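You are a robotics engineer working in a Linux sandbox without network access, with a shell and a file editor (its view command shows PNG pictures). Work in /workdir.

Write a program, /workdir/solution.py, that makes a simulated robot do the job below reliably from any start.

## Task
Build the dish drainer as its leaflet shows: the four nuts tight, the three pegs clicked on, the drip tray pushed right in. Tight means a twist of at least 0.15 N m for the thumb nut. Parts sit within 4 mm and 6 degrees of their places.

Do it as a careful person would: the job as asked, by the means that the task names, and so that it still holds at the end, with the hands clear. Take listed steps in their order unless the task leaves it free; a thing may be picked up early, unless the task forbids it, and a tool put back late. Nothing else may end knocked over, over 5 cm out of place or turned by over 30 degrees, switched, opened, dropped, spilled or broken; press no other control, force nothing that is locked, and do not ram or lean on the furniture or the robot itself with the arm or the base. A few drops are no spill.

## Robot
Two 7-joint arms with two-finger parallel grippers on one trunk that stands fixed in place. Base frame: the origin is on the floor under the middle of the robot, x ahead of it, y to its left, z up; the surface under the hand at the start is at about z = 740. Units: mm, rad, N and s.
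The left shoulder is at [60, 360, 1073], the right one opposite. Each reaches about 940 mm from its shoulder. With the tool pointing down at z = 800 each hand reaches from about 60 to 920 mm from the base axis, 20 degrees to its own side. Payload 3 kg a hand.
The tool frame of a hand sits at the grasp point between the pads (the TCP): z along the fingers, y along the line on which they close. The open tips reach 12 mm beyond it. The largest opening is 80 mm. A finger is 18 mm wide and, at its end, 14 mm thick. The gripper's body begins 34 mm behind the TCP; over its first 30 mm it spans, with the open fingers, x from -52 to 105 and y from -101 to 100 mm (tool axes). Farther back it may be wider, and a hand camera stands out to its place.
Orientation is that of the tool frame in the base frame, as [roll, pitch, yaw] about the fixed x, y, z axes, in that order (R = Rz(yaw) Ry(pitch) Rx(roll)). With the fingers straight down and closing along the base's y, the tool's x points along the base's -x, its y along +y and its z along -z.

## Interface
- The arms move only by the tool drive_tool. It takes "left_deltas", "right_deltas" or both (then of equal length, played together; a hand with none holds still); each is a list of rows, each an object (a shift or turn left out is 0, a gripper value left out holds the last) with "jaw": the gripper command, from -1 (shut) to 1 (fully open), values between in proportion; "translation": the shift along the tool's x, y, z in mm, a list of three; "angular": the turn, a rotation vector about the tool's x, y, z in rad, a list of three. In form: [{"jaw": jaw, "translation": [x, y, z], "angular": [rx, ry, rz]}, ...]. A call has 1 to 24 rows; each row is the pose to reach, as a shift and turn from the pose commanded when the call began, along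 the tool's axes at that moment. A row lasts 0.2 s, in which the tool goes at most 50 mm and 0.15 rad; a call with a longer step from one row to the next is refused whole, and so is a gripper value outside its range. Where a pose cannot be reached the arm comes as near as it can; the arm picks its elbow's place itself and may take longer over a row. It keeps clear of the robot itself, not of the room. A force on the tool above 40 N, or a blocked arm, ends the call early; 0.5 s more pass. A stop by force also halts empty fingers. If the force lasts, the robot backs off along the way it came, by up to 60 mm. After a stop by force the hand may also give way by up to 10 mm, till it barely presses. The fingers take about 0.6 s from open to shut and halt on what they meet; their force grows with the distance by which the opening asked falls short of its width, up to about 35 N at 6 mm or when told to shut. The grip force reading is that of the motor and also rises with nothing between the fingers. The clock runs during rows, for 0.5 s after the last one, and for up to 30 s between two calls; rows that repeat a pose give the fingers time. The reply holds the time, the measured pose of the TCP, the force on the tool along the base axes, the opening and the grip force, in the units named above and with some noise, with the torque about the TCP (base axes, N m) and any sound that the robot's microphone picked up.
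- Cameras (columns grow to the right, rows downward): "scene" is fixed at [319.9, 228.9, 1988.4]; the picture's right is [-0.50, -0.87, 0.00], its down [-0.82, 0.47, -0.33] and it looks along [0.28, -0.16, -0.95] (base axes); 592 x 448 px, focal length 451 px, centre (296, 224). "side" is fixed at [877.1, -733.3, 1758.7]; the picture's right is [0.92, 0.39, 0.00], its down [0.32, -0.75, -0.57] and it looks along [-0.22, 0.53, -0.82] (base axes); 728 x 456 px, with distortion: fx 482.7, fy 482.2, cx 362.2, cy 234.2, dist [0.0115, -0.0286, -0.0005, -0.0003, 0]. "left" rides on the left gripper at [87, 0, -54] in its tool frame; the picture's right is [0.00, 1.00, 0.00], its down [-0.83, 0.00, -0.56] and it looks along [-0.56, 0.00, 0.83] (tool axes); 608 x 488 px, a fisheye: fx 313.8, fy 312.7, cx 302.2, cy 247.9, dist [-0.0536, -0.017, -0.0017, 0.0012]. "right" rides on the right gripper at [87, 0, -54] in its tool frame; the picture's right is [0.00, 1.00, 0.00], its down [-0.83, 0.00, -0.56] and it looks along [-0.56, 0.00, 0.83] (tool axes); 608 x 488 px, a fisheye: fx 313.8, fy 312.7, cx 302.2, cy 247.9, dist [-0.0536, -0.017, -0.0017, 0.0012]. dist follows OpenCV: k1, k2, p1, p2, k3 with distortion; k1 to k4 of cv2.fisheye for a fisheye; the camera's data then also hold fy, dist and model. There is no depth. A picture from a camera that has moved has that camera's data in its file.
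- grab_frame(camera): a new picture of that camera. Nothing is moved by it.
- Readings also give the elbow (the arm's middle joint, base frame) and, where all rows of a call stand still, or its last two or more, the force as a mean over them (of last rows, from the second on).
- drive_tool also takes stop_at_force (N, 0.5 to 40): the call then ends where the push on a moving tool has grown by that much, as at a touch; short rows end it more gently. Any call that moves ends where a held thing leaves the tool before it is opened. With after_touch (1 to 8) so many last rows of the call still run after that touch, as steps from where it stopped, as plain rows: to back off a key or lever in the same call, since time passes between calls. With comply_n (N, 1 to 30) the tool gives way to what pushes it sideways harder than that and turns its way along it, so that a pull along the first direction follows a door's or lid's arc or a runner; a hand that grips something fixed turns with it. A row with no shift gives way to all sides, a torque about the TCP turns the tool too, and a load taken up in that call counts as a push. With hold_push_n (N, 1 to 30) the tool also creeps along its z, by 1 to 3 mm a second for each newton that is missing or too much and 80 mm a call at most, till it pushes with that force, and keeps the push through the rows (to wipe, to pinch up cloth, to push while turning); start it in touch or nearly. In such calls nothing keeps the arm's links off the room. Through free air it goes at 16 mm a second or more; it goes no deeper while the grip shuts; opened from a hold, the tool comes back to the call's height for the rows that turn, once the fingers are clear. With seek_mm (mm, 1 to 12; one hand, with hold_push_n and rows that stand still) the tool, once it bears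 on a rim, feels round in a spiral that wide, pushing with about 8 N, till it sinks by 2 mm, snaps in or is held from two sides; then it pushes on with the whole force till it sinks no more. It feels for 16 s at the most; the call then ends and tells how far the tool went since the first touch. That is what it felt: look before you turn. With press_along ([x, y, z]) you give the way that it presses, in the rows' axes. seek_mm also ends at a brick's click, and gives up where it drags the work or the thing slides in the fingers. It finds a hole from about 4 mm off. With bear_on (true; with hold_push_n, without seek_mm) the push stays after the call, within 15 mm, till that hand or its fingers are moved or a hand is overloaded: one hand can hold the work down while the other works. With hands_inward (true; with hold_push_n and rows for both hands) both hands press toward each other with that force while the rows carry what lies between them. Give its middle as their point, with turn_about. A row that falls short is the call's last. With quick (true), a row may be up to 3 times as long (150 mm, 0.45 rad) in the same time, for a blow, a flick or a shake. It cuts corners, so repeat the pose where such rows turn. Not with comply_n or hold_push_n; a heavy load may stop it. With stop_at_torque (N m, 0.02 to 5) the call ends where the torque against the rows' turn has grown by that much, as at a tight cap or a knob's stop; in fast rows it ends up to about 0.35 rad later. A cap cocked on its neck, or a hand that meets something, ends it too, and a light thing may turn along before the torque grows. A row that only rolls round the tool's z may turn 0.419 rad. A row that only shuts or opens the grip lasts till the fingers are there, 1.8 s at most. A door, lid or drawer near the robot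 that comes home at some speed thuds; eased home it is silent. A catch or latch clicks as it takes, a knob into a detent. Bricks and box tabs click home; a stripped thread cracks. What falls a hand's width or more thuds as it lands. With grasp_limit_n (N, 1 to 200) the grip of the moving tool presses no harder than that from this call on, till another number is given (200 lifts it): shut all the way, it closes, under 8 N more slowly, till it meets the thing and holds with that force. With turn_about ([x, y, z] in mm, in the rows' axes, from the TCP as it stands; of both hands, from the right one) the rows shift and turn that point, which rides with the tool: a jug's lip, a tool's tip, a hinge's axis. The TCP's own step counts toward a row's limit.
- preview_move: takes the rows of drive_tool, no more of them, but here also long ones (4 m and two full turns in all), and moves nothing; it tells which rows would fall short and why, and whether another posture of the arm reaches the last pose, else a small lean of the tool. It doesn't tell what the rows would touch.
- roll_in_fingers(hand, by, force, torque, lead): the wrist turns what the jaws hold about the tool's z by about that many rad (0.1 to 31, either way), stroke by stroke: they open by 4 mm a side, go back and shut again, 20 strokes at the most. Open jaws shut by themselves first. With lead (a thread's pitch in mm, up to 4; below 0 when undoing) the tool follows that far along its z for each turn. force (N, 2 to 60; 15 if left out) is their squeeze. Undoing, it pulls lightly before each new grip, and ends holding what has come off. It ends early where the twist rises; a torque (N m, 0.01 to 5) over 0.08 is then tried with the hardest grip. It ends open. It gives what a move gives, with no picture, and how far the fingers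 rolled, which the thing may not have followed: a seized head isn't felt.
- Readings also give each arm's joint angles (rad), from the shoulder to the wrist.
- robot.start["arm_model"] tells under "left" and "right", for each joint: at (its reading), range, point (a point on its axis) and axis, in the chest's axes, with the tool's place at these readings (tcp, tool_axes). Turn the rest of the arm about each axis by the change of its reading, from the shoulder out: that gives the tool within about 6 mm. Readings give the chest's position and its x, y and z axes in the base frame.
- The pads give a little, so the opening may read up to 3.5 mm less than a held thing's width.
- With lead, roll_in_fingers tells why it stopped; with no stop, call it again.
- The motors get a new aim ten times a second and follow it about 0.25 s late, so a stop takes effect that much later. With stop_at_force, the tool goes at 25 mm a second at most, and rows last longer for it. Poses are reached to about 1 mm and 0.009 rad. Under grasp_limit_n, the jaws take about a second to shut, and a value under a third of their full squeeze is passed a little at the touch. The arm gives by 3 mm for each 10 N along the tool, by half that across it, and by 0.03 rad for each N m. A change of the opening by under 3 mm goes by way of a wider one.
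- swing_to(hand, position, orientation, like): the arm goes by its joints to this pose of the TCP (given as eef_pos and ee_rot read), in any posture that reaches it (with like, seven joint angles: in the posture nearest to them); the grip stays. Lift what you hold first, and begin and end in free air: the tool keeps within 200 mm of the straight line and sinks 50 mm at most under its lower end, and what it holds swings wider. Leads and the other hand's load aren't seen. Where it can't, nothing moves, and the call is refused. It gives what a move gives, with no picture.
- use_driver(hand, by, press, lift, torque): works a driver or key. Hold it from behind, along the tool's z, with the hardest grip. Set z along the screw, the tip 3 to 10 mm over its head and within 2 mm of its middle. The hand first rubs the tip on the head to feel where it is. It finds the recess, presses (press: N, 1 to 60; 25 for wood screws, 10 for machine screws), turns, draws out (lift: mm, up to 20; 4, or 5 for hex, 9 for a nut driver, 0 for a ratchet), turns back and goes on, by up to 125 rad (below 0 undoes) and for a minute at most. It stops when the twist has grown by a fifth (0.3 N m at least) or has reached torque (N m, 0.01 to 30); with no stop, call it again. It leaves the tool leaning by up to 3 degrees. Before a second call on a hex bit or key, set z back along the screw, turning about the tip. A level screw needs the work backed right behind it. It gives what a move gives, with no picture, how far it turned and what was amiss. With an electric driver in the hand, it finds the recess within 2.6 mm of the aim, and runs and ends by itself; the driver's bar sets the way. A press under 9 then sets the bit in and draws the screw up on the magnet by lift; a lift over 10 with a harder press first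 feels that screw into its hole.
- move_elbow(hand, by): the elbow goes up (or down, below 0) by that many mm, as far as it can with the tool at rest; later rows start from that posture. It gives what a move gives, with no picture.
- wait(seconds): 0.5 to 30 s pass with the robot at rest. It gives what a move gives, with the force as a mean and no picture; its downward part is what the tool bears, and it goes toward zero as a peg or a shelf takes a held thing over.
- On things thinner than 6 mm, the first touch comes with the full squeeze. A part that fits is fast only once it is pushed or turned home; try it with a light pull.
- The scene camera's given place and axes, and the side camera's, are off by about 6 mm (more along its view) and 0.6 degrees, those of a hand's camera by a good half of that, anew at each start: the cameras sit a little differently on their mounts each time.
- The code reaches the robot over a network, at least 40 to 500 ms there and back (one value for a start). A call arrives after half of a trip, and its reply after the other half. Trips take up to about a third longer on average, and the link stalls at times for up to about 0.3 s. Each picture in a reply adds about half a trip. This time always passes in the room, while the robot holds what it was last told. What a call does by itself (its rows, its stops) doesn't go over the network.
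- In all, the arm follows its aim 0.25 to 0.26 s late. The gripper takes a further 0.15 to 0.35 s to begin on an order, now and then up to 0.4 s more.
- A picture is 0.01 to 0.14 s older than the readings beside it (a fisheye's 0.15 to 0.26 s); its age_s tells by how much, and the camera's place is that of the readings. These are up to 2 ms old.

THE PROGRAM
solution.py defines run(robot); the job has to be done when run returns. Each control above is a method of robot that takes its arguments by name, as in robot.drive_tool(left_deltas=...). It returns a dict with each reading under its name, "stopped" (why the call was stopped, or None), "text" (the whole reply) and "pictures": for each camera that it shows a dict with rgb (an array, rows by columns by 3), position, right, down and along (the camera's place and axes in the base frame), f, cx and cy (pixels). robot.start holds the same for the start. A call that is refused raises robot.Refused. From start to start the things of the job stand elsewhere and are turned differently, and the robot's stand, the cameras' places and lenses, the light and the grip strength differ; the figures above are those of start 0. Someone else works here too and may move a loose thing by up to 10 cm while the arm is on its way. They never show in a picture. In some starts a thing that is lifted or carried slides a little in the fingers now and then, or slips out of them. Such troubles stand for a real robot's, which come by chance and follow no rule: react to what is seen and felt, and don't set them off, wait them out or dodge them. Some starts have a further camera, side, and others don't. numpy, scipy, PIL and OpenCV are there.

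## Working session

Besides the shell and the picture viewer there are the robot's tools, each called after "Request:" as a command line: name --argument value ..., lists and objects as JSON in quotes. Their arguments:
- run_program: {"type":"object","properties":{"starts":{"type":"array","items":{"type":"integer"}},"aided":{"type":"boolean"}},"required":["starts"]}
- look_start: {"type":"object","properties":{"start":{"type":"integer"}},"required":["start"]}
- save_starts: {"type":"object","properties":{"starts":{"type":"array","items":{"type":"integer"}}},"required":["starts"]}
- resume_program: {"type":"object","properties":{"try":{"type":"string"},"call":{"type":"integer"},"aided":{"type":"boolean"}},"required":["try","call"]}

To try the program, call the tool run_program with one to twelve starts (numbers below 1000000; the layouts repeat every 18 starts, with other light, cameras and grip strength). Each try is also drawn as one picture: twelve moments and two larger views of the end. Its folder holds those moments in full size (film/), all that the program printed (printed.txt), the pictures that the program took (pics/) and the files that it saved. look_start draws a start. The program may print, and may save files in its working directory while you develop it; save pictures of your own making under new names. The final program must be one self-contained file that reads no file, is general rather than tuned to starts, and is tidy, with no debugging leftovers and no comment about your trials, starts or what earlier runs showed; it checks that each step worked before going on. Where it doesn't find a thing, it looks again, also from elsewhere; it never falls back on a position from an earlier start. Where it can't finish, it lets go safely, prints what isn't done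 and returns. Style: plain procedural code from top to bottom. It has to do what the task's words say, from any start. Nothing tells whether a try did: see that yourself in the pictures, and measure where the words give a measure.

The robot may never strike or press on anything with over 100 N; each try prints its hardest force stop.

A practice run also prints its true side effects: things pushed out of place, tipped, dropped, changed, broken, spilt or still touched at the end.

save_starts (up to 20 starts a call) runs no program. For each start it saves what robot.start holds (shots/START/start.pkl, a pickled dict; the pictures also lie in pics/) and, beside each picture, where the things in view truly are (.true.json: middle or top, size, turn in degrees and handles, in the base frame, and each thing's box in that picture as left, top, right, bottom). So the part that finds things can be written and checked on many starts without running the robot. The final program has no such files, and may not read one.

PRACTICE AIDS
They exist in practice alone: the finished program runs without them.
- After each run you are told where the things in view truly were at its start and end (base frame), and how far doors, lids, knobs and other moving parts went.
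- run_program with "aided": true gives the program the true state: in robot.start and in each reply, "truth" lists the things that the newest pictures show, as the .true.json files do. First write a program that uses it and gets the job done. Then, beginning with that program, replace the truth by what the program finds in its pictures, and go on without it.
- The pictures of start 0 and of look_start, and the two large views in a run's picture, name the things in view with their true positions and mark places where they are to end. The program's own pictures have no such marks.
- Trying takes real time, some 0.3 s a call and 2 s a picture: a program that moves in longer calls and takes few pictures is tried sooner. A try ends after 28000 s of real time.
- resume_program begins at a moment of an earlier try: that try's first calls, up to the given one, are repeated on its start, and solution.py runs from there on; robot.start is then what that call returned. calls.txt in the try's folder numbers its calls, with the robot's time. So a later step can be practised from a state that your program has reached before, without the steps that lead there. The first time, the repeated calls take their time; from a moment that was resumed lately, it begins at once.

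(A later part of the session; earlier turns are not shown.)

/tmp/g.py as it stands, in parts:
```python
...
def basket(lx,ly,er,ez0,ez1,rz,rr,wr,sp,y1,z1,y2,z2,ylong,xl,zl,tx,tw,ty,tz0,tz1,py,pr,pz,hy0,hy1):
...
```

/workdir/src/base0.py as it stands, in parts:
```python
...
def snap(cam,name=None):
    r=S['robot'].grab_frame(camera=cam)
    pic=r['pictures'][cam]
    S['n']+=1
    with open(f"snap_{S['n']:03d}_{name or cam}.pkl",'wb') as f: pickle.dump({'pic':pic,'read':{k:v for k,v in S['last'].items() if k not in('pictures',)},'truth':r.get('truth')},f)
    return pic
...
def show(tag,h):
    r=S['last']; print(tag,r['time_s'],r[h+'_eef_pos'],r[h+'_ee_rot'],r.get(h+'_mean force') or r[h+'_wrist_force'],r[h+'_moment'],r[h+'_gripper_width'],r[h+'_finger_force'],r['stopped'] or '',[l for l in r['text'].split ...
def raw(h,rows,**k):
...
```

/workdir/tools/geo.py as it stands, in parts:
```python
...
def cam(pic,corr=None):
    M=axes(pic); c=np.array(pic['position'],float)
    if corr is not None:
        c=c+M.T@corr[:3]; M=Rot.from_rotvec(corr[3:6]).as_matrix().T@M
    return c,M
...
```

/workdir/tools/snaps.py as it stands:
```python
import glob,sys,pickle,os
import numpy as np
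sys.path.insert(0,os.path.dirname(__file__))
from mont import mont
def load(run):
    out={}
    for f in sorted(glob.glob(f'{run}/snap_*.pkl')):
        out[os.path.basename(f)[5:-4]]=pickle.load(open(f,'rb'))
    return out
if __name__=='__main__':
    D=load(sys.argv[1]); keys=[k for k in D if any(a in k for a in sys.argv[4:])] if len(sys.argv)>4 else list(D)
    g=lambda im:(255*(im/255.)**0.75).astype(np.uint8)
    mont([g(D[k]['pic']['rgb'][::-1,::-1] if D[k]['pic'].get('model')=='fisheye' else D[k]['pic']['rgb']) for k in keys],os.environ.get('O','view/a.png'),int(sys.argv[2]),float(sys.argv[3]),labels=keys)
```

View /workdir/view/a.png

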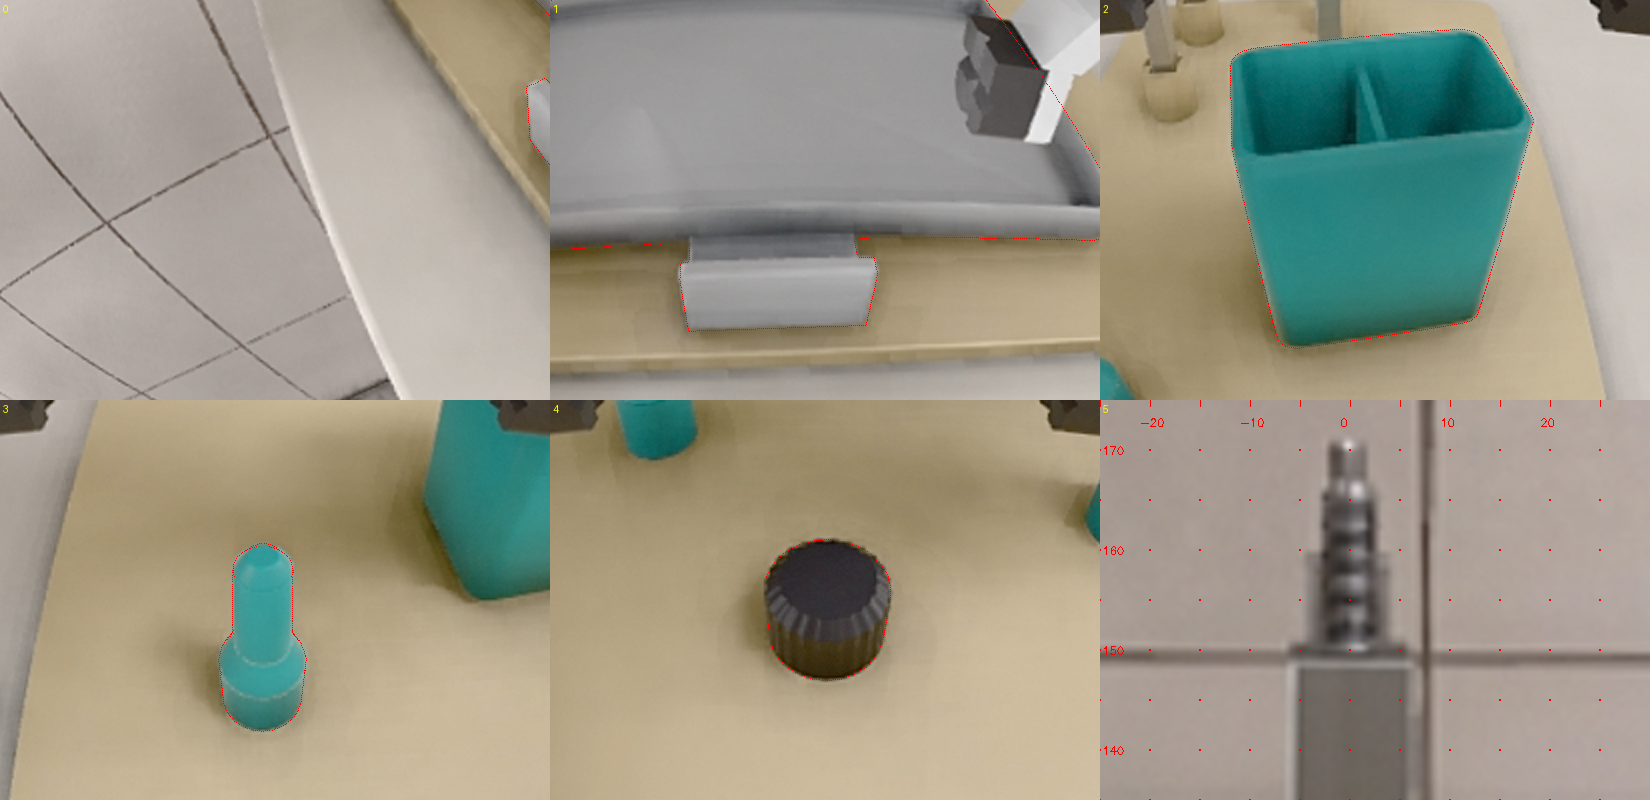

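```bash
cd /workdir
cat > src/a_head.py <<'E'
"""Builds the dish drainer in the order of its leaflet: frame, tray, cup, posts, basket, nuts, pegs.

Poses are 4 x 4 matrices in the base frame (mm).  Every part is found by fitting its outline to
the pictures of the hand cameras, and is looked at again before it is gripped, in the fingers, and
in its place.
"""
import cv2
import numpy as np
from scipy.spatial.transform import Rotation

S = {}  # what is known in this run: readings, camera corrections, the poses of the things


class Trouble(Exception):
    """A step that could not be done."""


# ---------------------------------------------------------------- geometry

def unit(v):
    return np.asarray(v, float) / np.linalg.norm(v)


def shift(x=0.0, y=0.0, z=0.0):
    T = np.eye(4)
    T[:3, 3] = x, y, z
    return T


def turn(x=0.0, y=0.0, z=0.0):
    """The turn by this rotation vector, in degrees."""
    T = np.eye(4)
    T[:3, :3] = Rotation.from_rotvec([x, y, z], degrees=True).as_matrix()
    return T


def inv(T):
    return np.linalg.inv(T)


def apply(T, points):
    return np.asarray(points, float) @ T[:3, :3].T + T[:3, 3]


def spot(T):
    return T[:3, 3].copy()


def placed(T, point):
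    """The orientation of T at another point."""
    T = T.copy()
    T[:3, 3] = point
    return T


def raised(T, height):
    return shift(z=height) @ T


def rotvec(T):
    return Rotation.from_matrix(T[:3, :3]).as_rotvec()


def heading(T):
    return np.degrees(np.arctan2(T[1, 0] - T[0, 1], T[0, 0] + T[1, 1]))


def lean(T):
    return np.degrees(np.arccos(np.clip(T[2, 2], -1, 1)))


def wrap(angle, period=360):
    return (angle + period / 2) % period - period / 2


def apart(A, B):
    """How far two poses are from each other, in mm and degrees."""
    return np.linalg.norm(spot(A) - spot(B)), np.degrees(np.linalg.norm(rotvec(inv(A) @ B)))


def between(A, B, share):
    return placed(A @ turn(*np.degrees(rotvec(inv(A) @ B)) * share), spot(A) + (spot(B) - spot(A)) * share)


def pointing(yaw, pitch=0.0, roll=0.0):
    """A tool orientation: down, its camera behind it as seen along yaw, its tip pitched forward."""
    return turn(z=yaw) @ turn(y=-pitch) @ turn(x=roll) @ np.diag([-1.0, 1.0, -1.0, 1.0])

E
cat > src/b_shapes.py <<'E'

# ---------------------------------------------------------------- the parts, as lists of convex pieces
# The drainer's axes: x toward the cup holder, y from the front (tray handle, pegs) to the back.

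def rod(a, b, radius, end_radius=None):
    a, b = np.array(a, float), np.array(b, float)
    sides = 8 if radius < 2.8 else 24
    w = unit(b - a)
    u = unit(np.cross(w, [0, 0, 1] if abs(w[2]) < 0.9 else [0, 1, 0]))
    angle = np.arange(sides)[:, None] * 2 * np.pi / sides
    ring = (np.cos(angle) * u + np.sin(angle) * np.cross(w, u)) * 2 / (1 + np.cos(np.pi / sides))
    return np.vstack([a + radius * ring, b + (end_radius or radius) * ring])


def wire(points, radius):
    return [rod(a, b, radius) for a, b in zip(points, points[1:])]


def lathe(*profile):
    """The convex body through these (radius, height) pairs."""
    return np.vstack([rod((0, 0, z0), (0, 0, z1), r0, r1) for (r0, z0), (r1, z1) in zip(profile, profile[1:])])


def block(x0, x1, y0, y1, z0, z1):
    return np.array([[x, y, z] for x in (x0, x1) for y in (y0, y1) for z in (z0, z1)], float)


def rounded(half_x, half_y, z):
    return np.array([[sx * (half_x - 8 + 8 * np.cos(a)), sy * (half_y - 8 + 8 * np.sin(a)), z]
                     for sx in (-1, 1) for sy in (-1, 1) for a in np.linspace(0, np.pi / 2, 5)])


def wire_basket(rim):
    pieces = []
    for s in (-1, 1):
        pieces += [rod((-130, s * 85, rim), (130, s * 85, rim), 2.5), rod((s * 140, -75, rim), (s * 140, 75, rim), 2.5)]
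        pieces += wire([(-140, s * 40, rim), (-118, s * 40, rim - 28), (118, s * 40, rim - 28), (140, s * 40, rim)], 1.2)
    for x in np.linspace(-118, 118, 15):
        pieces += wire([(x, -85, rim), (x, -81.2, rim - 28), (x, -76, rim - 31), (x, 76, rim - 31),
                        (x, 81.2, rim - 28), (x, 85, rim)], 1.2)
    return pieces


def frame_pieces():
    pieces = [rod((x, y, 0), (x, y, LEG_TOP), 12) for x, y in CORNERS] + wire_basket(FRAME_RIM)
    pieces += wire([(140, -47, FRAME_RIM), (206.5, -47, FRAME_RIM), (206.5, 47, FRAME_RIM), (140, 47, FRAME_RIM)], 2.25)
    for s in (-1, 1):
        pieces += wire([(140, s * 25, FRAME_RIM), (140, s * 25, 14.5), (206.5, s * 25, 14.5), (206.5, s * 25, FRAME_RIM)], 1.8)
        pieces.append(block(s * 122.5, s * 127, -75, 75, 4, 15))
    return pieces + [block(-130, 130, 86.4, 90.8, 4, 15)]


def basket_pieces():
    pieces = [rod((x, y, BASKET_RIM - 3), (x, y, BASKET_RIM + 3), 11.6) for x, y in CORNERS] + wire_basket(BASKET_RIM)
    for x, y in PINS:
        pieces += [block(x - 7.5, x + 7.5, -112.8, -84, 30.1, TAB_TOP), rod((x, y, TAB_TOP), (x, y, PIN_TOP), 3)]
    return pieces


CORNERS = [(-140, 85), (140, 85), (-140, -85), (140, -85)]
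PINS = [(-75, -105.3), (0, -105.3), (75, -105.3)]
LEG_TOP, FRAME_RIM, SOCKET_FLOOR = 72.0, 65.7, 27.0
BASKET_RIM, TAB_TOP, PIN_TOP = 32.4, 34.2, 52.0
SHOULDER, STUD_TOP = 150.0, 167.0

SHAPES = {
    'frame': frame_pieces(),
    'basket': basket_pieces(),
    'tray': [np.vstack([rounded(121, 85, 15), rounded(121, 85, 0)]), block(-25, 25, -116.8, -110.8, 0, 23),
             block(-25, 25, -111, -80, 0, 3)],
    'cup': [np.vstack([rounded(28.5, 42.5, 100), rounded(26, 40.5, 0)])],
    'post': [block(-6, 6, -6, 6, 0, SHOULDER), rod((0, 0, SHOULDER), (0, 0, STUD_TOP), 2.9)],
    'nut': [lathe((12.8, 0), (12.8, 16), (10.4, 18.6))],
    'peg': [lathe((11, 0), (11, 20), (7, 30.5)), lathe((7, 30.5), (6, 58), (3.4, 62))],
}

E
cat > src/c_see.py <<'E'

# ---------------------------------------------------------------- cameras

def eye(pic):
    """Where the camera is, and its axes as rows, with the correction found for its mount."""
    fix = S['mount'][pic['hand']]
    return pic['position'] + fix[:3] @ pic['axes'], cv2.Rodrigues(-fix[3:])[0] @ pic['axes']


def lens(pic, q):
    """The pixels of points given in the camera's axes."""
    r = np.hypot(q[..., 0], q[..., 1]) + 1e-9
    theta = np.minimum(np.arctan2(r, q[..., 2]), 1.45)
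    scale = theta * np.polyval([*pic['dist'][::-1], 1], theta * theta) / r
    return np.stack([q[..., 0] * scale * pic['f'] + pic['cx'], q[..., 1] * scale * pic['fy'] + pic['cy']], -1)


def project(pic, points):
    centre, axes = eye(pic)
    return lens(pic, (points - centre) @ axes.T)


def sight(pic, pixel, height):
    """Where the ray through a pixel meets the level plane at this height."""
    centre, axes = eye(pic)
    x, y = (pixel[0] - pic['cx']) / pic['f'], (pixel[1] - pic['cy']) / pic['fy']
    bent = theta = np.hypot(x, y) + 1e-9
    for _ in range(10):
        theta = bent / np.polyval([*pic['dist'][::-1], 1], theta * theta)
    ray = np.array([x / bent * np.sin(theta), y / bent * np.sin(theta), np.cos(theta)]) @ axes
    return centre + ray * (height - centre[2]) / min(ray[2], -0.05)


def sample(image, pixels):
    flat = np.asarray(pixels, np.float32).reshape(-1, 2)
    grid = np.vstack([flat, np.zeros((1000 - len(flat) % 1000, 2), np.float32)]).reshape(-1, 1000, 2)
    values = cv2.remap(image, grid, None, cv2.INTER_LINEAR)
    return values.reshape(-1, *image.shape[2:])[:len(flat)].reshape(*pixels.shape[:-1], *image.shape[2:])


def outline(pic, pieces, T, gap=3.0):
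    """Points along the silhouette of each piece (in the part's axes), their pixels and outward
    normals, the piece that each belongs to, and the mask of all pieces."""
    own = np.vstack(pieces)
    rays = apply(T, own) - eye(pic)[0]
    rays /= np.linalg.norm(rays, axis=1)[:, None]
    starts = np.cumsum([0] + [len(piece) for piece in pieces])
    middle = np.add.reduceat(rays, starts[:-1])
    middle /= np.linalg.norm(middle, axis=1)[:, None]
    across = np.cross(middle, [0.6, 0.8, 0.001])
    across /= np.linalg.norm(across, axis=1)[:, None]
    owner = np.repeat(np.arange(len(pieces)), np.diff(starts))
    depth = np.maximum((rays * middle[owner]).sum(1), 0.02)
    flat = np.stack([(rays * axis[owner]).sum(1) / depth for axis in (across, np.cross(middle, across))], 1)
    flat = (flat * 1000).astype(np.float32)
    hulls = [cv2.convexHull(flat[a:b], returnPoints=False)[:, 0] + a for a, b in zip(starts, starts[1:])]
    first = np.concatenate(hulls)
    second = np.concatenate([np.append(hull[1:], hull[0]) for hull in hulls])
    length = np.linalg.norm(rays[first] - rays[second], axis=1) * pic['f']
    count = np.maximum(1, np.round(length / gap)).astype(int)
    edge = np.repeat(np.arange(len(first)), count)
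    nth = np.arange(len(edge)) - np.repeat(np.cumsum(count) - count, count)
    step = ((own[second] - own[first]) / count[:, None])[edge]
    points = own[first[edge]] + (nth[:, None] + 0.5) * step
    pixels, corners = project(pic, apply(T, points)), project(pic, apply(T, points - step / 2))
    along = (pixels - corners) / (np.linalg.norm(pixels - corners, axis=1)[:, None] + 1e-12)
    piece = owner[first[edge]]
    mask = np.zeros(pic['rgb'].shape[:2], np.uint8)
    for polygon in np.split(np.round(corners * 16).astype(np.int32), np.flatnonzero(np.diff(piece)) + 1):
        cv2.fillPoly(mask, [polygon], 255, cv2.LINE_8, 4)
    return {'point': points, 'pixel': pixels, 'normal': np.stack([along[:, 1], -along[:, 0]], 1),
            'piece': piece, 'weight': (length / count / gap)[edge]}, mask


def finger_pieces(width):
    pieces = []
    for s in (-1, 1):
        y = width / 2
        pieces += [block(-9, 9, s * y, s * (y + 15), -7, 12.5),
                   np.vstack([block(-9, 9, s * (y + 8), s * (y + 15), -7, -6), block(-11, 11, s * (y + 12), s * (y + 27), -36, -21)])]
    return pieces


def picture(hand):
    """A picture of this hand's camera, with the tool's pose and the part of it that shows the room."""
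    return prepared(hand, S['robot'].grab_frame(camera=hand)['pictures'][hand], S['reading'])


def prepared(hand, pic, reading):
    u, _, vt = np.linalg.svd(np.array([pic['right'], pic['down'], pic['along']], float))
    pic = dict(pic, hand=hand, axes=u @ vt, tool=tool(hand, reading), width=reading[hand + '_gripper_width'])
    smooth = cv2.GaussianBlur(pic['rgb'].astype(np.float32), (0, 0), 0.6)
    red, green, blue = cv2.split(smooth)
    light = smooth.max(2)
    level = max(np.percentile(light[60:-110, 100:-100], 80), 30)
    pic['dark'] = 1 - light / level
    pic['teal'] = ((green + blue) / 2 - red) / level
    pic['blue'] = np.log((blue + 5) / (red + 5))
    free = np.zeros(light.shape, np.uint8)
    cv2.circle(free, (round(pic['cx']), round(pic['cy'])), round(0.98 * pic['f']), 255, -1)
    free[outline(pic, finger_pieces(pic['width']) + [block(-20, 20, -102, 102, -45, -33)], pic['tool'], 8)[1] > 0] = 0
    free[round(pic['cy'] + 0.66 * pic['f']):] = 0
    margin = 2 if hand in S['calibrated'] else 16
    pic['free'] = cv2.erode(free, np.ones((2 * margin + 1,) * 2, np.uint8), borderValue=0)
    return pic


# ---------------------------------------------------------------- fitting a part's outline to pictures

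COLOUR = {'frame': ('dark', 0.05), 'basket': ('dark', 0.05), 'nut': ('dark', 0.05), 'cup': ('teal', 0.03),
          'peg': ('teal', 0.03), 'tray': ('blue', 0.02), 'post': ('blue', 0.02)}
ON_TABLE, LEVEL, ANY_WAY = (0, 1, 5), (0, 1, 2, 5), (0, 1, 2, 3, 4, 5)


def edges(image, pixels, normals, reach):
    """How far along each normal the nearest strong fall of the image lies, and how steep it is."""
    offsets = np.arange(-reach - 1, reach + 1.01, 0.5)
    line = pixels[:, None] + offsets[None, :, None] * normals[:, None]
    side = (normals[:, ::-1] * [-1, 1])[:, None]
    profile = sum(sample(image, line + s * side) for s in (-1, 0, 1)) / 3
    fall = profile[:, :-2] - profile[:, 2:]
    inner = fall[:, 1:-1]
    score = inner * (inner >= fall[:, :-2]) * (inner > fall[:, 2:]) * np.exp(-0.8 * (offsets[2:-2] / reach) ** 2)
    best, row = score.argmax(1), np.arange(len(pixels))
    a, b, c = fall[row, best], fall[row, best + 1], fall[row, best + 2]
    vertex = np.clip(0.25 * (a - c) / np.minimum(a - 2 * b + c, -1e-6), -0.25, 0.25)
    return offsets[best + 2] + vertex, b * (score.max(1) > 0)


def matches(pic, kind, T, reach, pieces=None):
    """The visible outline points of a part, with the edge that each finds in the picture."""
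    line, mask = outline(pic, SHAPES[kind], T)
    clear = sample(pic['free'], line['pixel']) > 250
    for gap in (2.0, 3.5):
        clear &= sample(mask, line['pixel'] + gap * line['normal']) < 30
    if pieces is not None:
        clear &= np.isin(line['piece'], pieces)
    line = {key: value[clear] for key, value in line.items()}
    colour, least = COLOUR[kind]
    offset, steep = edges(pic[colour], line['pixel'], line['normal'], reach) if clear.any() else (np.zeros(0),) * 2
    return dict(line, offset=offset, found=steep > least)


def agreement(pics, kind, T, pieces=None):
    """The share of a part's visible outline that the pictures show in that very place."""
    lines = [matches(pic, kind, T, 2.5, pieces) for pic in pics]
    good = sum(line['weight'] @ (line['found'] & (np.abs(line['offset']) < 1.3)) for line in lines)
    return good / max(sum(line['weight'].sum() for line in lines), 12)


def fit(pics, kind, T, free=ANY_WAY, reaches=(4, 2.5, 2), pieces=None, mounts=(), stiffness=0.0):
    """Moves a part along and about the free base axes until its outline lies on the pictures' edges.
    The camera mounts of the hands named are corrected with it."""
    T = T.copy()
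    middle = np.vstack(SHAPES[kind]).mean(0)
    size = 7 + 6 * len(mounts)
    active = list(free) + list(range(6, size))
    moved = np.zeros(size)
    for reach in reaches:
        pivot = apply(T, middle)
        rows, errors, weights = [], [], []
        for pic in pics:
            line = matches(pic, kind, T, reach, pieces)
            line = {key: value[line['found']] for key, value in line.items()}
            centre, axes = eye(pic)
            world = apply(T, line['point'])
            q = (world - centre) @ axes.T
            slope = np.stack([((lens(pic, q + 0.01 * e) - line['pixel']) * line['normal']).sum(1) * 100 for e in np.eye(3)], 1)
            row = np.zeros((len(q), size))
            row[:, :3], row[:, 3:6], row[:, 6] = slope @ axes, np.cross(world - pivot, slope @ axes), 1
            if pic['hand'] in mounts:
                k = 7 + 6 * mounts.index(pic['hand'])
                row[:, k:k + 3], row[:, k + 3:k + 6] = -slope, -np.cross(q, slope)
            rows.append(row[:, active])
            errors.append(line['offset'])
            weights.append(line['weight'])
        J, error, weight = np.vstack(rows), np.concatenate(errors), np.concatenate(weights)
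        if len(error) < 10:
            break
        damping = np.array([0.01] * 3 + [10] * 3 + [5] + ([0.1] * 3 + [2e4] * 3) * len(mounts))[active]
        spring = stiffness * np.array([1] * 3 + [2500] * 3 + [0] * (size - 6))[active]
        x = np.zeros(len(active))
        for scale in reach * np.array([1, 0.6, 0.4, 0.3, 0.25, 0.25]):
            w = weight / (1 + ((error - J @ x) / scale) ** 2)
            x = np.linalg.solve(J.T @ (w[:, None] * J) + np.diag(damping + spring), J.T @ (w * error) - spring * moved[active])
        step = np.zeros(size)
        step[active] = x
        moved += step
        T = shift(*pivot + step[:3]) @ turn(*np.degrees(step[3:6])) @ shift(*-pivot) @ T
        for k, hand in enumerate(mounts):
            S['mount'][hand] = S['mount'][hand] + step[7 + 6 * k:13 + 6 * k]
    return T

E
cat > src/d_move.py <<'E'

# ---------------------------------------------------------------- moving the hands

CAMERA = np.array([86.5, 0.0, -53.7])
GAZE = np.array([-0.562, 0.0, 0.827])


def tool(hand, reading=None):
    reading = reading or S['reading']
    T = shift(*reading[hand + '_eef_pos'])
    T[:3, :3] = Rotation.from_euler('xyz', reading[hand + '_ee_rot']).as_matrix()
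    return T


def force(hand):
    return np.array(S['reading'].get(hand + '_mean force') or S['reading'][hand + '_wrist_force'])


def opening(hand):
    return S['reading'][hand + '_gripper_width']


def aim(hand):
    """The pose last commanded, unless the arm has ended up elsewhere."""
    far, angle = apart(S['aim'][hand], tool(hand))
    return S['aim'][hand] if far < 1.8 and angle < 0.8 else tool(hand)


def call(name, **arguments):
    S['reading'] = getattr(S['robot'], name)(**arguments)
    return S['reading']


def drive(hand, poses, width=None, start=None, **options):
    """One call of drive_tool through these poses.  Tells why it stopped, or None."""
    start = aim(hand) if start is None else start
    rows = [{'translation': spot(inv(start) @ T).tolist(), 'angular': rotvec(inv(start) @ T).tolist()} for T in poses]
    if width is not None:
        rows = [dict(row, jaw=float(np.clip(width / 40 - 1, -1, 1))) for row in rows]
    stopped = call('drive_tool', **{hand + '_deltas': rows}, **options)['stopped']
    S['aim'][hand] = tool(hand) if stopped or 'hold_push_n' in options or 'comply_n' in options else poses[-1]
    return stopped


def line_to(start, goal, stride, swing):
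    """Rows from one pose to another that speed up and slow down gently."""
    far, angle = apart(start, goal)
    count = int(max(far / stride, angle / swing)) + 1
    speed = np.array([0.25, 0.6] + [1.0] * (count - 1) + [0.6, 0.25]) if count > 1 else np.ones(1)
    return [between(start, goal, share) for share in np.cumsum(speed) / speed.sum()]


def move(hand, *goals, stride=45.0, swing=8.0, width=None, rest=0, **options):
    """Goes in straight lines through the goals.  Tells why it stopped, or None."""
    start = aim(hand)
    poses = [T for a, b in zip((start,) + goals, goals) for T in line_to(a, b, stride, swing)] + [goals[-1]] * rest
    for k in range(0, len(poses), 24):
        stopped = drive(hand, poses[k:k + 24], width, start if k == 0 else poses[k - 1], **options)
        if stopped:
            return stopped
    return None


def settle(hand, goal, point=(0, 0, 0), within=0.6, tries=4):
    """Corrects the arm until this point of the tool is where the goal puts it."""
    for attempt in range(tries):
        now = tool(hand)
        miss = apply(goal, point) - apply(now, point)
        if apart(now, goal)[1] > 0.8 and attempt < 2:
            target = goal @ inv(now) @ aim(hand)
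        elif np.linalg.norm(miss * [1, 1, 0.5]) > within:
            target = shift(*miss * (0.7 if np.linalg.norm(miss) < 1.5 else 1)) @ aim(hand)
        else:
            return
        move(hand, target, stride=10, swing=3, rest=2)


def grip(hand, width, **options):
    drive(hand, [aim(hand)] * 3, width, **options)
    return opening(hand)


def looking(target, distance, yaw, pitch=0.0):
    """The tool pose from which its camera has the target in the middle of the picture."""
    T = pointing(yaw, pitch)
    return placed(T, np.asarray(target, float) - apply(T, CAMERA + distance * GAZE))

E
cat > src/z_dev.py <<'E'

import pickle, time
np.set_printoptions(suppress=True, linewidth=200, precision=2)
L, R = 'left', 'right'
def dev_init(robot):
    S.update(robot=robot, reading=robot.start, mount={L: np.zeros(6), R: np.zeros(6)}, calibrated=set(), n=0)
    S['aim'] = {h: tool(h) for h in (L, R)}
ORIGIN = {'drainer frame': (-28.5, 0, -36), 'drainer drip tray': (0, 16, -12), 'upper basket': (0, 8.5, -26.3), 'drainer cutlery cup': (0, 0, -50),
          'square post': (0, 0, -83.5), 'thumb nut': (0, 0, -9.4), 'glass peg': (0, 0, -31)}
def truth(name, T=None):
    out = []
    for t in T or S['robot'].start['truth']:
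        if name in t['name'] and t['name'] in ORIGIN:
            P = shift(*t['centre']) @ turn(z=t['yaw']) @ shift(*ORIGIN[t['name']]); P[2, 3] = t['foot_top_z'][0]; out.append(P)
    return out
def tell(*names):
    for t in S['robot'].grab_frame(camera='scene').get('truth', []):
        if any(n in t['name'] for n in names): print('   T', t['name'], t['centre'], t['yaw'], t['tilt'], t['foot_top_z'])
def show(tag, h):
    r = S['reading']
    print(tag, r['time_s'], r[h + '_eef_pos'], r[h + '_ee_rot'], 'F', force(h), r[h + '_moment'], 'w', r[h + '_gripper_width'], r[h + '_finger_force'], r['stopped'] or '',
          [l for l in r['text'].split('\n') if not l.startswith(('left_', 'right_', 'chest', 'time', 'truth', 'left joints', 'right joints'))] or '')
def pp(T): return '%s yaw %.2f tilt %s' % (spot(T).round(2), heading(T), np.degrees(T[:2, 2]).round(2))
_picture = picture
def picture(hand, name=''):
    pic = _picture(hand); S['n'] += 1
    with open('snap_%03d_%s.pkl' % (S['n'], name or hand), 'wb') as f:
        pickle.dump({'pic': {k: v for k, v in pic.items() if k not in ('dark', 'teal', 'blue', 'free')}, 'read': {k: v for k, v in S['reading'].items() if k not in ('pictures', 'truth')}, 'mount': dict(S['mount'])}, f)
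    return pic
def state(*keys):
    print('STATE', {k: ({a: np.round(b, 5).tolist() for a, b in S[k].items()} if isinstance(S[k], dict) else np.round(S[k], 5).tolist()) for k in keys})
def restore(d):
    for k, v in d.items(): S[k] = {a: np.array(b) for a, b in v.items()} if isinstance(v, dict) else np.array(v)
    S['calibrated'] = {L, R}
E
cat > /tmp/m.py <<'E'
def run(robot):
    dev_init(robot)
    F=truth('frame')[0]
    move(R,placed(pointing(0),[400,-500,1060]))
    g=shift(0,85,FRAME_RIM)@turn(x=-7.7)@shift(0,0,-5)@pointing(0); g=F@g
    move(L,raised(g,120),width=40); move(L,g@shift(z=-30),g,stride=20,rest=1); show('down',L)
    grip(L,0); show('shut',L)
    move(L,raised(g,100),stride=12,rest=3); show('lift',L); tell('frame')
    F2=shift(560,-40,740)@turn(z=-90); g2=F2@inv(F)@g
    move(L,raised(g2,100),stride=15,swing=4); move(L,raised(g2,2),stride=12,rest=3); show('down',L)
    grip(L,40); show('open',L); move(L,raised(g2,120),width=40)
    c=spot(F2)+[0,-20,40]; pics=[]
    for yaw,pitch,d in ((-90,0,280),(0,25,260),(70,-20,280)):
        move(L,looking(c,d,yaw,pitch),rest=2,width=80); pics.append(picture(L))
    move(L,placed(pointing(0),[400,400,1000]))
    for yaw,pitch,d in ((-60,0,280),(0,25,260),(90,-20,280)):
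        move(R,looking(c,d,yaw,pitch),rest=2); pics.append(picture(R))
    move(R,placed(pointing(0),[400,-400,1060]))
    t=time.time()
    F2=fit(pics,'frame',F2,ON_TABLE,(14,10,6),pieces=[0,1,2,3,4,5,9,10],mounts=(L,R)); print(pp(F2),S['mount'],time.time()-t)
    F2=fit(pics,'frame',F2,LEVEL,(4,3,2,2),mounts=(L,R)); print(pp(F2),S['mount'],time.time()-t,[round(agreement([p],'frame',F2),2) for p in pics])
    S['calibrated']={L,R}; S['frame']=F2; tell('frame')
    T=truth('tray')[0]; move(L,looking(spot(T),270,0,-25),rest=2); p=picture(L,'tray'); T=fit([p],'tray',T,ON_TABLE,(6,4,2)); print(pp(T),agreement([p],'tray',T)); S['tray']=T
    state('mount','frame','tray')
E
cat > mk.sh <<'E'
#!/bin/bash
cat src/[a-y]_*.py src/z_dev.py ${1:-/tmp/m.py} > solution.py; python3 -c "import solution"
E
chmod +x mk.sh; mv src/base0.py src/0_base0.py; ./mk.sh
```

```text
(no output)
```

Request:
run_program --starts '[12]' --aided true

```text
start 12: the program ran to its end; ended at 61 s after 27 calls; force stops 0; side effects: none; picture: runs/008_start12/film.png
truly, at the start (base frame, mm): drainer frame middle [502.0, -79.0, 776.0], turned -22.0 degrees; drainer drip tray middle [383.0, 348.0, 760.0], turned -92.0 degrees; square post middle [641.0, -340.0, 831.0], turned -90.0 degrees; square post middle [640.0, -430.0, 831.0], turned -90.0 degrees; square post middle [721.0, -340.0, 831.0], turned -90.0 degrees; square post middle [720.0, -430.0, 831.0], turned -90.0 degrees; upper basket middle [624.0, 340.0, 774.0], turned -92.0 degrees; drainer cutlery cup middle [523.0, -349.0, 798.0], turned 154.0 degrees; thumb nut middle [337.0, -292.0, 757.0], turned -147.0 degrees; thumb nut middle [322.0, -405.0, 757.0], turned -170.0 degrees; thumb nut middle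 [391.0, -450.0, 757.0], turned -177.0 degrees; thumb nut middle [448.0, -595.0, 749.0], turned -39.0 degrees; glass peg middle [425.0, -354.0, 779.0], turned -164.0 degrees; glass peg middle [445.0, -432.0, 779.0], turned 44.0 degrees; glass peg middle [507.0, -461.0, 779.0], turned -176.0 degrees; parts board middle [540.0, -409.0, 759.0], turned -90.0 degrees
truly, at the end (base frame, mm): drainer frame middle [559.0, -67.0, 776.0], turned -90.0 degrees; drainer drip tray middle [383.0, 348.0, 760.0], turned -92.0 degrees; square post middle [641.0, -340.0, 831.0], turned -90.0 degrees; square post middle [640.0, -430.0, 831.0], turned -90.0 degrees; square post middle [721.0, -340.0, 831.0], turned -90.0 degrees; square post middle [720.0, -430.0, 831.0], turned -90.0 degrees; upper basket middle [624.0, 340.0, 774.0], turned -92.0 degrees; drainer cutlery cup middle [523.0, -349.0, 798.0], turned 154.0 degrees; thumb nut middle [337.0, -292.0, 757.0], turned -147.0 degrees; thumb nut middle [322.0, -405.0, 757.0], turned -170.0 degrees; thumb nut middle [391.0, -450.0, 757.0], turned -177.0 degrees; thumb nut middle [448.0, -595.0, 749.0], turned -39.0 degrees; glass peg middle [425.0, -354.0, 779.0], turned -164.0 degrees; glass peg middle [445.0, -432.0, 779.0], turned 44.0 degrees; glass peg middle [507.0, -461.0, 779.0], turned -176.0 degrees; parts board middle [504.0, 344.0, 744.0], turned -92.0 degrees
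down 7.6 [507.3, 10.0, 801.8] [-3.007, -0.003, 2.756] F [-0.4  0.3 -0.6] [-0.05, 0.01, 0.03] w 40.3 0.1  
shut 9.5 [507.2, 9.9, 801.9] [-3.005, -0.003, 2.756] F [-0.07 -0.29 -0.02] [-0.01, 0.05, -0.01] w 5.7 28.5  
lift 13.2 [507.6, 9.9, 901.6] [-3.007, 0.0, 2.759] F [-0.3  -0.58 -6.8 ] [0.02, -0.02, -0.04] w 5.7 29.4  
   T drainer frame [512.0, -54.0, 821.0] -22.0 32 [739.0, 903.0]
down 22.1 [645.1, -40.0, 814.5] [-3.009, 0.002, 1.569] F [-6.71  6.36 15.82] [0.03, 0.08, 0.06] w 5.7 28.6  
open 24.6 [645.1, -40.0, 814.5] [-3.009, 0.002, 1.565] F [-0.18  0.12 -0.52] [-0.04, 0.02, 0.01] w 39.6 0.1  
[559.4  -38.74 740.  ] yaw -89.96 tilt [0. 0.] {'left': array([ 0.45, -2.01, -5.22, -0.01, -0.  , -0.  ]), 'right': array([ 0.58, -0.38,  3.59, -0.  ,  0.01,  0.  ])} 0.29183030128479004
[559.36 -38.69 741.02] yaw -90.03 tilt [0. 0.] {'left': array([ 0.25, -0.92, -5.91, -0.01, -0.  ,  0.  ]), 'right': array([ 1.23,  0.59,  2.77, -0.  ,  0.01,  0.  ])} 0.7848145961761475 [np.float64(0.99), np.float64(0.99), np.float64(0.97), np.float64(0.99), np.float64(0.99), np.float64(0.97)]
   T drainer frame [559.0, -67.0, 776.0] -90.0 0 [740.0, 812.0]
[399.49 347.67 748.  ] yaw -91.92 tilt [0. 0.] 0.9959041685877966
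STATE {'mount': {'left': [0.25211, -0.91536, -5.90957, -0.00957, -0.0015, 0.00047], 'right': [1.2337, 0.58621, 2.77053, -0.00201, 0.00809, 0.00081]}, 'frame': [[-0.00044, 1.0, 0.0, 559.3611], [-1.0, -0.00044, 0.0, -38.69229], [0.0, 0.0, 1.0, 741.01587], [0.0, 0.0, 0.0, 1.0]], 'tray': [[-0.0335, 0.99944, 0.0, 399.49125], [-0.99944, -0.0335, 0.0, 347.67297], [0.0, 0.0, 1.0, 748.0], [0.0, 0.0, 0.0, 1.0]]}
```

```bash
cd /workdir; cat > /tmp/m.py <<'E'
def run(robot):
    dev_init(robot)
    F=truth('frame')[0]
    move(R,placed(pointing(0),[400,-500,1060]))
    for (x,depth,tilt) in ((0,5,8),(0,10,8),(0,10,16),(8.4,10,12),(8.4,5,12),(0,14,12),(8.4,14,12),(0,5,0)):
        g=F@shift(x,85,FRAME_RIM)@turn(x=-tilt)@shift(0,0,-depth)@pointing(0)
        move(L,g@shift(z=-50),width=30); move(L,g,stride=20,rest=1); settle(L,g)
        print('---',x,depth,tilt)
        grip(L,0); show('shut',L)
        for h in (15,50):
            move(L,raised(g,h),stride=8,rest=3); show('lift',L); tell('frame')
        move(L,raised(g,50)@shift(x=60),raised(g,50),rest=4); show('shake',L); tell('frame')
        move(L,raised(g,-2),stride=8,rest=1,stop_at_force=12); grip(L,30); move(L,aim(L)@shift(z=-50))
        F=truth('frame',robot.grab_frame(camera='scene')['truth'])[0]
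E
./mk.sh
```

```text
(no output)
```

Request:
run_program --starts '[12,14]' --aided true

```text
start 12: the program ran to its end; ended at 188 s after 115 calls; force stops 0; side effects: none; picture: runs/009_start12/film.png
truly, at the start (base frame, mm): drainer frame middle [502.0, -79.0, 776.0], turned -22.0 degrees; drainer drip tray middle [383.0, 348.0, 760.0], turned -92.0 degrees; square post middle [641.0, -340.0, 831.0], turned -90.0 degrees; square post middle [640.0, -430.0, 831.0], turned -90.0 degrees; square post middle [721.0, -340.0, 831.0], turned -90.0 degrees; square post middle [720.0, -430.0, 831.0], turned -90.0 degrees; upper basket middle [624.0, 340.0, 774.0], turned -92.0 degrees; drainer cutlery cup middle [523.0, -349.0, 798.0], turned 154.0 degrees; thumb nut middle [337.0, -292.0, 757.0], turned -147.0 degrees; thumb nut middle [322.0, -405.0, 757.0], turned -170.0 degrees; thumb nut middle [391.0, -450.0, 757.0], turned -177.0 degrees; thumb nut middle [448.0, -595.0, 749.0], turned -39.0 degrees; glass peg middle [425.0, -354.0, 779.0], turned -164.0 degrees; glass peg middle [445.0, -432.0, 779.0], turned 44.0 degrees; glass peg middle [507.0, -461.0, 779.0], turned -176.0 degrees; parts board middle [540.0, -409.0, 759.0], turned -90.0 degrees
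truly, at the end (base frame, mm): drainer frame middle [508.0, -78.0, 776.0], turned -22.0 degrees; drainer drip tray middle [383.0, 348.0, 760.0], turned -92.0 degrees; square post middle [641.0, -340.0, 831.0], turned -90.0 degrees; square post middle [640.0, -430.0, 831.0], turned -90.0 degrees; square post middle [721.0, -340.0, 831.0], turned -90.0 degrees; square post middle [720.0, -430.0, 831.0], turned -90.0 degrees; upper basket middle [624.0, 340.0, 774.0], turned -92.0 degrees; drainer cutlery cup middle [523.0, -349.0, 798.0], turned 154.0 degrees; thumb nut middle [337.0, -292.0, 757.0], turned -147.0 degrees; thumb nut middle [322.0, -405.0, 757.0], turned -170.0 degrees; thumb nut middle [391.0, -450.0, 757.0], turned -177.0 degrees; thumb nut middle [448.0, -595.0, 749.0], turned -39.0 degrees; glass peg middle [425.0, -354.0, 779.0], turned -164.0 degrees; glass peg middle [445.0, -432.0, 779.0], turned 44.0 degrees; glass peg middle [507.0, -461.0, 779.0], turned -176.0 degrees; parts board middle [504.0, 344.0, 744.0], turned -92.0 degrees
.002, 2.759] F [-0.14 -0.21  0.29] [0.03, 0.03, 0.13] w 6.0 28.8  
lift 103.7 [516.5, 6.5, 816.6] [-2.931, -0.002, 2.754] F [-0.22 -0.49 -8.06] [0.41, -0.31, 0.02] w 6.9 29.1  
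   T drainer frame [504.0, -77.0, 784.0] -22.0 5 [740.0, 828.0]
lift 106.8 [515.8, 6.9, 852.7] [-2.927, -0.002, 2.754] F [-0.1   0.9  -7.32] [0.42, -0.17, 0.01] w 9.0 28.7  
   T drainer frame [506.0, -70.0, 801.0] -22.0 16 [740.0, 862.0]
shake 110.5 [516.3, 5.6, 849.9] [-2.93, 0.0, 2.756] F [-0.52  0.54 -6.73] [0.28, -0.14, -0.29] w 7.2 28.8  
   T drainer frame [505.0, -73.0, 798.0] -23.0 14 [740.0, 856.0]
--- 0 14 12
shut 123.3 [509.5, 7.2, 791.7] [-2.953, -0.003, 2.761] F [0.58 0.45 0.1 ] [0.5, -0.14, 0.04] w 3.9 29.2  
lift 125.6 [508.4, 8.2, 807.1] [-2.915, 0.002, 2.756] F [ 0.2   0.13 -8.49] [0.62, -0.11, 0.03] w 5.9 29.4  
   T drainer frame [503.0, -78.0, 784.0] -22.0 5 [740.0, 829.0]
lift 128.7 [510.0, 6.3, 842.2] [-2.93, 0.004, 2.756] F [-0.01 -0.16 -8.97] [0.67, -0.21, 0.03] w 8.5 29.0  
   T drainer frame [506.0, -77.0, 807.0] -22.0 13 [750.0, 865.0]
shake 132.4 [510.4, 6.5, 842.3] [-2.932, 0.0, 2.756] F [ 0.13 -0.03 -9.37] [0.68, -0.23, 0.01] w 8.5 29.2  
   T drainer frame [506.0, -76.0, 807.0] -22.0 13 [749.0, 865.0]
--- 8.4 14 12
shut 146.3 [517.7, 2.5, 791.5] [-2.943, 0.002, 2.756] F [0.16 1.28 0.05] [0.46, -0.25, 0.0] w 4.0 29.1  
lift 148.5 [517.7, 1.3, 806.0] [-2.93, 0.0, 2.756] F [-0.34  0.17 -8.86] [0.48, -0.3, -0.08] w 5.5 29.7  
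   T drainer frame [505.0, -82.0, 784.0] -22.0 5 [740.0, 827.0]
lift 151.7 [518.0, 1.7, 840.9] [-2.934, 0.0, 2.756] F [ 0.13  0.15 -9.07] [0.62, -0.25, 0.0] w 8.4 28.3  
   T drainer frame [507.0, -78.0, 806.0] -22.0 13 [749.0, 863.0]
shake 155.4 [518.0, 1.9, 841.3] [-2.931, 0.0, 2.754] F [ 0.34 -0.01 -9.36] [0.64, -0.27, -0.01] w 8.5 28.7  
   T drainer frame [506.0, -78.0, 807.0] -22.0 13 [749.0, 864.0]
--- 0 5 0
shut 170.8 [509.0, 7.5, 800.0] [-3.127, 0.002, 2.761] F [-0.1   0.11  0.07] [-0.57, 0.2, -0.1] w 6.5 29.2  
lift 173.1 [509.6, 7.2, 813.8] [3.126, 0.0, 2.754] F [-0.87 -1.96 -6.11] [-0.01, -0.01, -0.08] w 5.6 29.3  
   T drainer frame [505.0, -80.0, 784.0] -22.0 5 [740.0, 827.0]
lift 176.2 [509.8, 8.3, 852.9] [3.136, -0.002, 2.763] F [ 0.05  0.11 -9.41] [0.61, -0.18, -0.01] w 5.9 28.8  
   T drainer frame [510.0, -71.0, 807.0] -22.0 18 [742.0, 871.0]
shake 179.9 [509.1, 8.1, 849.1] [-3.14, 0.002, 2.759] F [-0.09  0.08 -8.98] [0.61, -0.15, -0.02] w 5.9 29.3  
   T drainer frame [509.0, -72.0, 804.0] -22.0 18 [740.0, 868.0]

start 14: the program ran to its end; ended at 204 s after 122 calls; force stops 0; side effects: none; picture: runs/009_start14/film.png
truly, at the start (base frame, mm): drainer frame middle [471.0, -109.0, 776.0], turned 3.0 degrees; drainer drip tray middle [365.0, 264.0, 760.0], turned -178.0 degrees; square post middle [639.0, -295.0, 831.0], turned -90.0 degrees; square post middle [639.0, -385.0, 831.0], turned -90.0 degrees; square post middle [719.0, -295.0, 831.0], turned -90.0 degrees; square post middle [719.0, -385.0, 831.0], turned -90.0 degrees; upper basket middle [636.0, 330.0, 774.0], turned -88.0 degrees; drainer cutlery cup middle [852.0, -295.0, 790.0], turned 139.0 degrees; thumb nut middle [335.0, -254.0, 757.0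], turned -145.0 degrees; thumb nut middle [311.0, -321.0, 757.0], turned 53.0 degrees; thumb nut middle [318.0, -426.0, 757.0], turned -136.0 degrees; thumb nut middle [471.0, -551.0, 749.0], turned -65.0 degrees; glass peg middle [511.0, -270.0, 779.0], turned 60.0 degrees; glass peg middle [442.0, -314.0, 779.0], turned 29.0 degrees; glass peg middle [476.0, -403.0, 779.0], turned 56.0 degrees; parts board middle [539.0, -365.0, 759.0], turned -90.0 degrees
truly, at the end (base frame, mm): drainer frame middle [472.0, -103.0, 776.0], turned 3.0 degrees; drainer drip tray middle [365.0, 264.0, 760.0], turned -178.0 degrees; square post middle [639.0, -295.0, 831.0], turned -90.0 degrees; square post middle [639.0, -385.0, 831.0], turned -90.0 degrees; square post middle [719.0, -295.0, 831.0], turned -90.0 degrees; square post middle [719.0, -385.0, 831.0], turned -90.0 degrees; upper basket middle [636.0, 330.0, 774.0], turned -88.0 degrees; drainer cutlery cup middle [852.0, -295.0, 790.0], turned 139.0 degrees; thumb nut middle [335.0, -254.0, 757.0], turned -145.0 degrees; thumb nut middle [311.0, -321.0, 757.0], turned 53.0 degrees; thumb nut middle [318.0, -426.0, 757.0], turned -136.0 degrees; thumb nut middle [471.0, -551.0, 749.0], turned -65.0 degrees; glass peg middle [511.0, -270.0, 779.0], turned 60.0 degrees; glass peg middle [442.0, -314.0, 779.0], turned 29.0 degrees; glass peg middle [476.0, -403.0, 779.0], turned 56.0 degrees; parts board middle [539.0, -365.0, 759.0], turned -90.0 degrees
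0.34  0.01] [-0.19, 0.13, -0.03] w 5.5 33.1  
lift 113.5 [448.6, -26.8, 812.3] [-2.95, -0.003, -3.091] F [-0.22  0.51 -7.99] [0.56, -0.15, 0.07] w 6.4 32.8  
   T drainer frame [472.0, -108.0, 782.0] 3.0 3 [740.0, 824.0]
lift 116.7 [447.1, -26.1, 853.6] [-2.913, 0.0, -3.086] F [-0.13  0.25 -8.29] [0.52, 0.03, -0.02] w 9.5 33.3  
   T drainer frame [470.0, -100.0, 802.0] 3.0 17 [740.0, 864.0]
shake 120.4 [447.8, -27.0, 851.7] [-2.929, -0.002, -3.087] F [-0.56 -0.08 -8.1 ] [0.45, -0.02, -0.09] w 8.5 33.3  
   T drainer frame [471.0, -101.0, 800.0] 3.0 15 [740.0, 861.0]
--- 0 14 12
shut 137.2 [437.9, -29.7, 792.3] [-2.95, 0.0, -3.087] F [-0.09 -0.97  0.47] [0.61, -0.27, 0.04] w 4.0 33.2  
lift 139.4 [438.5, -31.2, 806.7] [-2.915, 0.0, -3.089] F [ 0.14  0.21 -8.99] [0.7, 0.15, 0.01] w 5.9 33.1  
   T drainer frame [471.0, -112.0, 784.0] 3.0 5 [740.0, 827.0]
lift 143.3 [438.3, -30.5, 842.1] [-2.932, 0.001, -3.089] F [ 0.06  0.07 -9.3 ] [0.73, 0.1, -0.01] w 6.5 33.4  
   T drainer frame [471.0, -110.0, 815.0] 3.0 8 [766.0, 864.0]
shake 147.2 [438.4, -31.0, 842.1] [-2.93, 0.001, -3.089] F [-0.13  0.11 -9.39] [0.71, 0.08, -0.01] w 6.7 33.4  
   T drainer frame [471.0, -110.0, 814.0] 3.0 8 [765.0, 864.0]
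--- 8.4 14 12
shut 161.1 [447.6, -30.1, 791.4] [-2.948, 0.0, -3.089] F [-0.48  1.76  0.19] [0.59, 0.18, -0.02] w 3.7 32.9  
lift 164.1 [448.6, -33.9, 807.4] [-2.914, 0.0, -3.089] F [-0.15 -0.1  -9.11] [0.64, 0.11, -0.01] w 5.9 33.0  
   T drainer frame [472.0, -115.0, 784.0] 3.0 5 [740.0, 829.0]
lift 167.3 [445.6, -31.1, 842.7] [-2.936, 0.0, -3.089] F [-0.24  0.17 -9.25] [0.72, 0.0, 0.0] w 6.6 32.8  
   T drainer frame [470.0, -111.0, 816.0] 3.0 8 [767.0, 865.0]
shake 171.0 [448.2, -30.5, 842.1] [-2.932, 0.0, -3.088] F [ 0.17  0.23 -9.18] [0.71, -0.02, 0.02] w 6.7 32.8  
   T drainer frame [472.0, -110.0, 815.0] 3.0 8 [766.0, 864.0]
--- 0 5 0
shut 187.4 [439.3, -27.8, 800.2] [-3.121, -0.002, -3.086] F [-0.46 -0.52  0.16] [-0.72, 0.21, -0.14] w 6.1 33.1  
lift 189.7 [440.5, -27.9, 814.1] [3.121, 0.0, -3.096] F [-0.86 -2.1  -5.48] [-0.01, -0.02, -0.11] w 5.7 33.4  
   T drainer frame [474.0, -109.0, 784.0] 3.0 5 [740.0, 827.0]
lift 192.9 [440.1, -25.9, 851.8] [3.14, 0.002, -3.084] F [-0.02 -0.06 -9.18] [0.69, 0.09, 0.05] w 5.2 33.0  
   T drainer frame [474.0, -101.0, 812.0] 3.0 12 [756.0, 868.0]
shake 196.6 [439.8, -28.0, 850.7] [3.138, 0.0, -3.093] F [-0.03 -0.03 -9.26] [0.7, 0.14, -0.02] w 5.3 33.0  
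   T drainer frame [473.0, -103.0, 810.0] 3.0 12 [754.0, 866.0]
```

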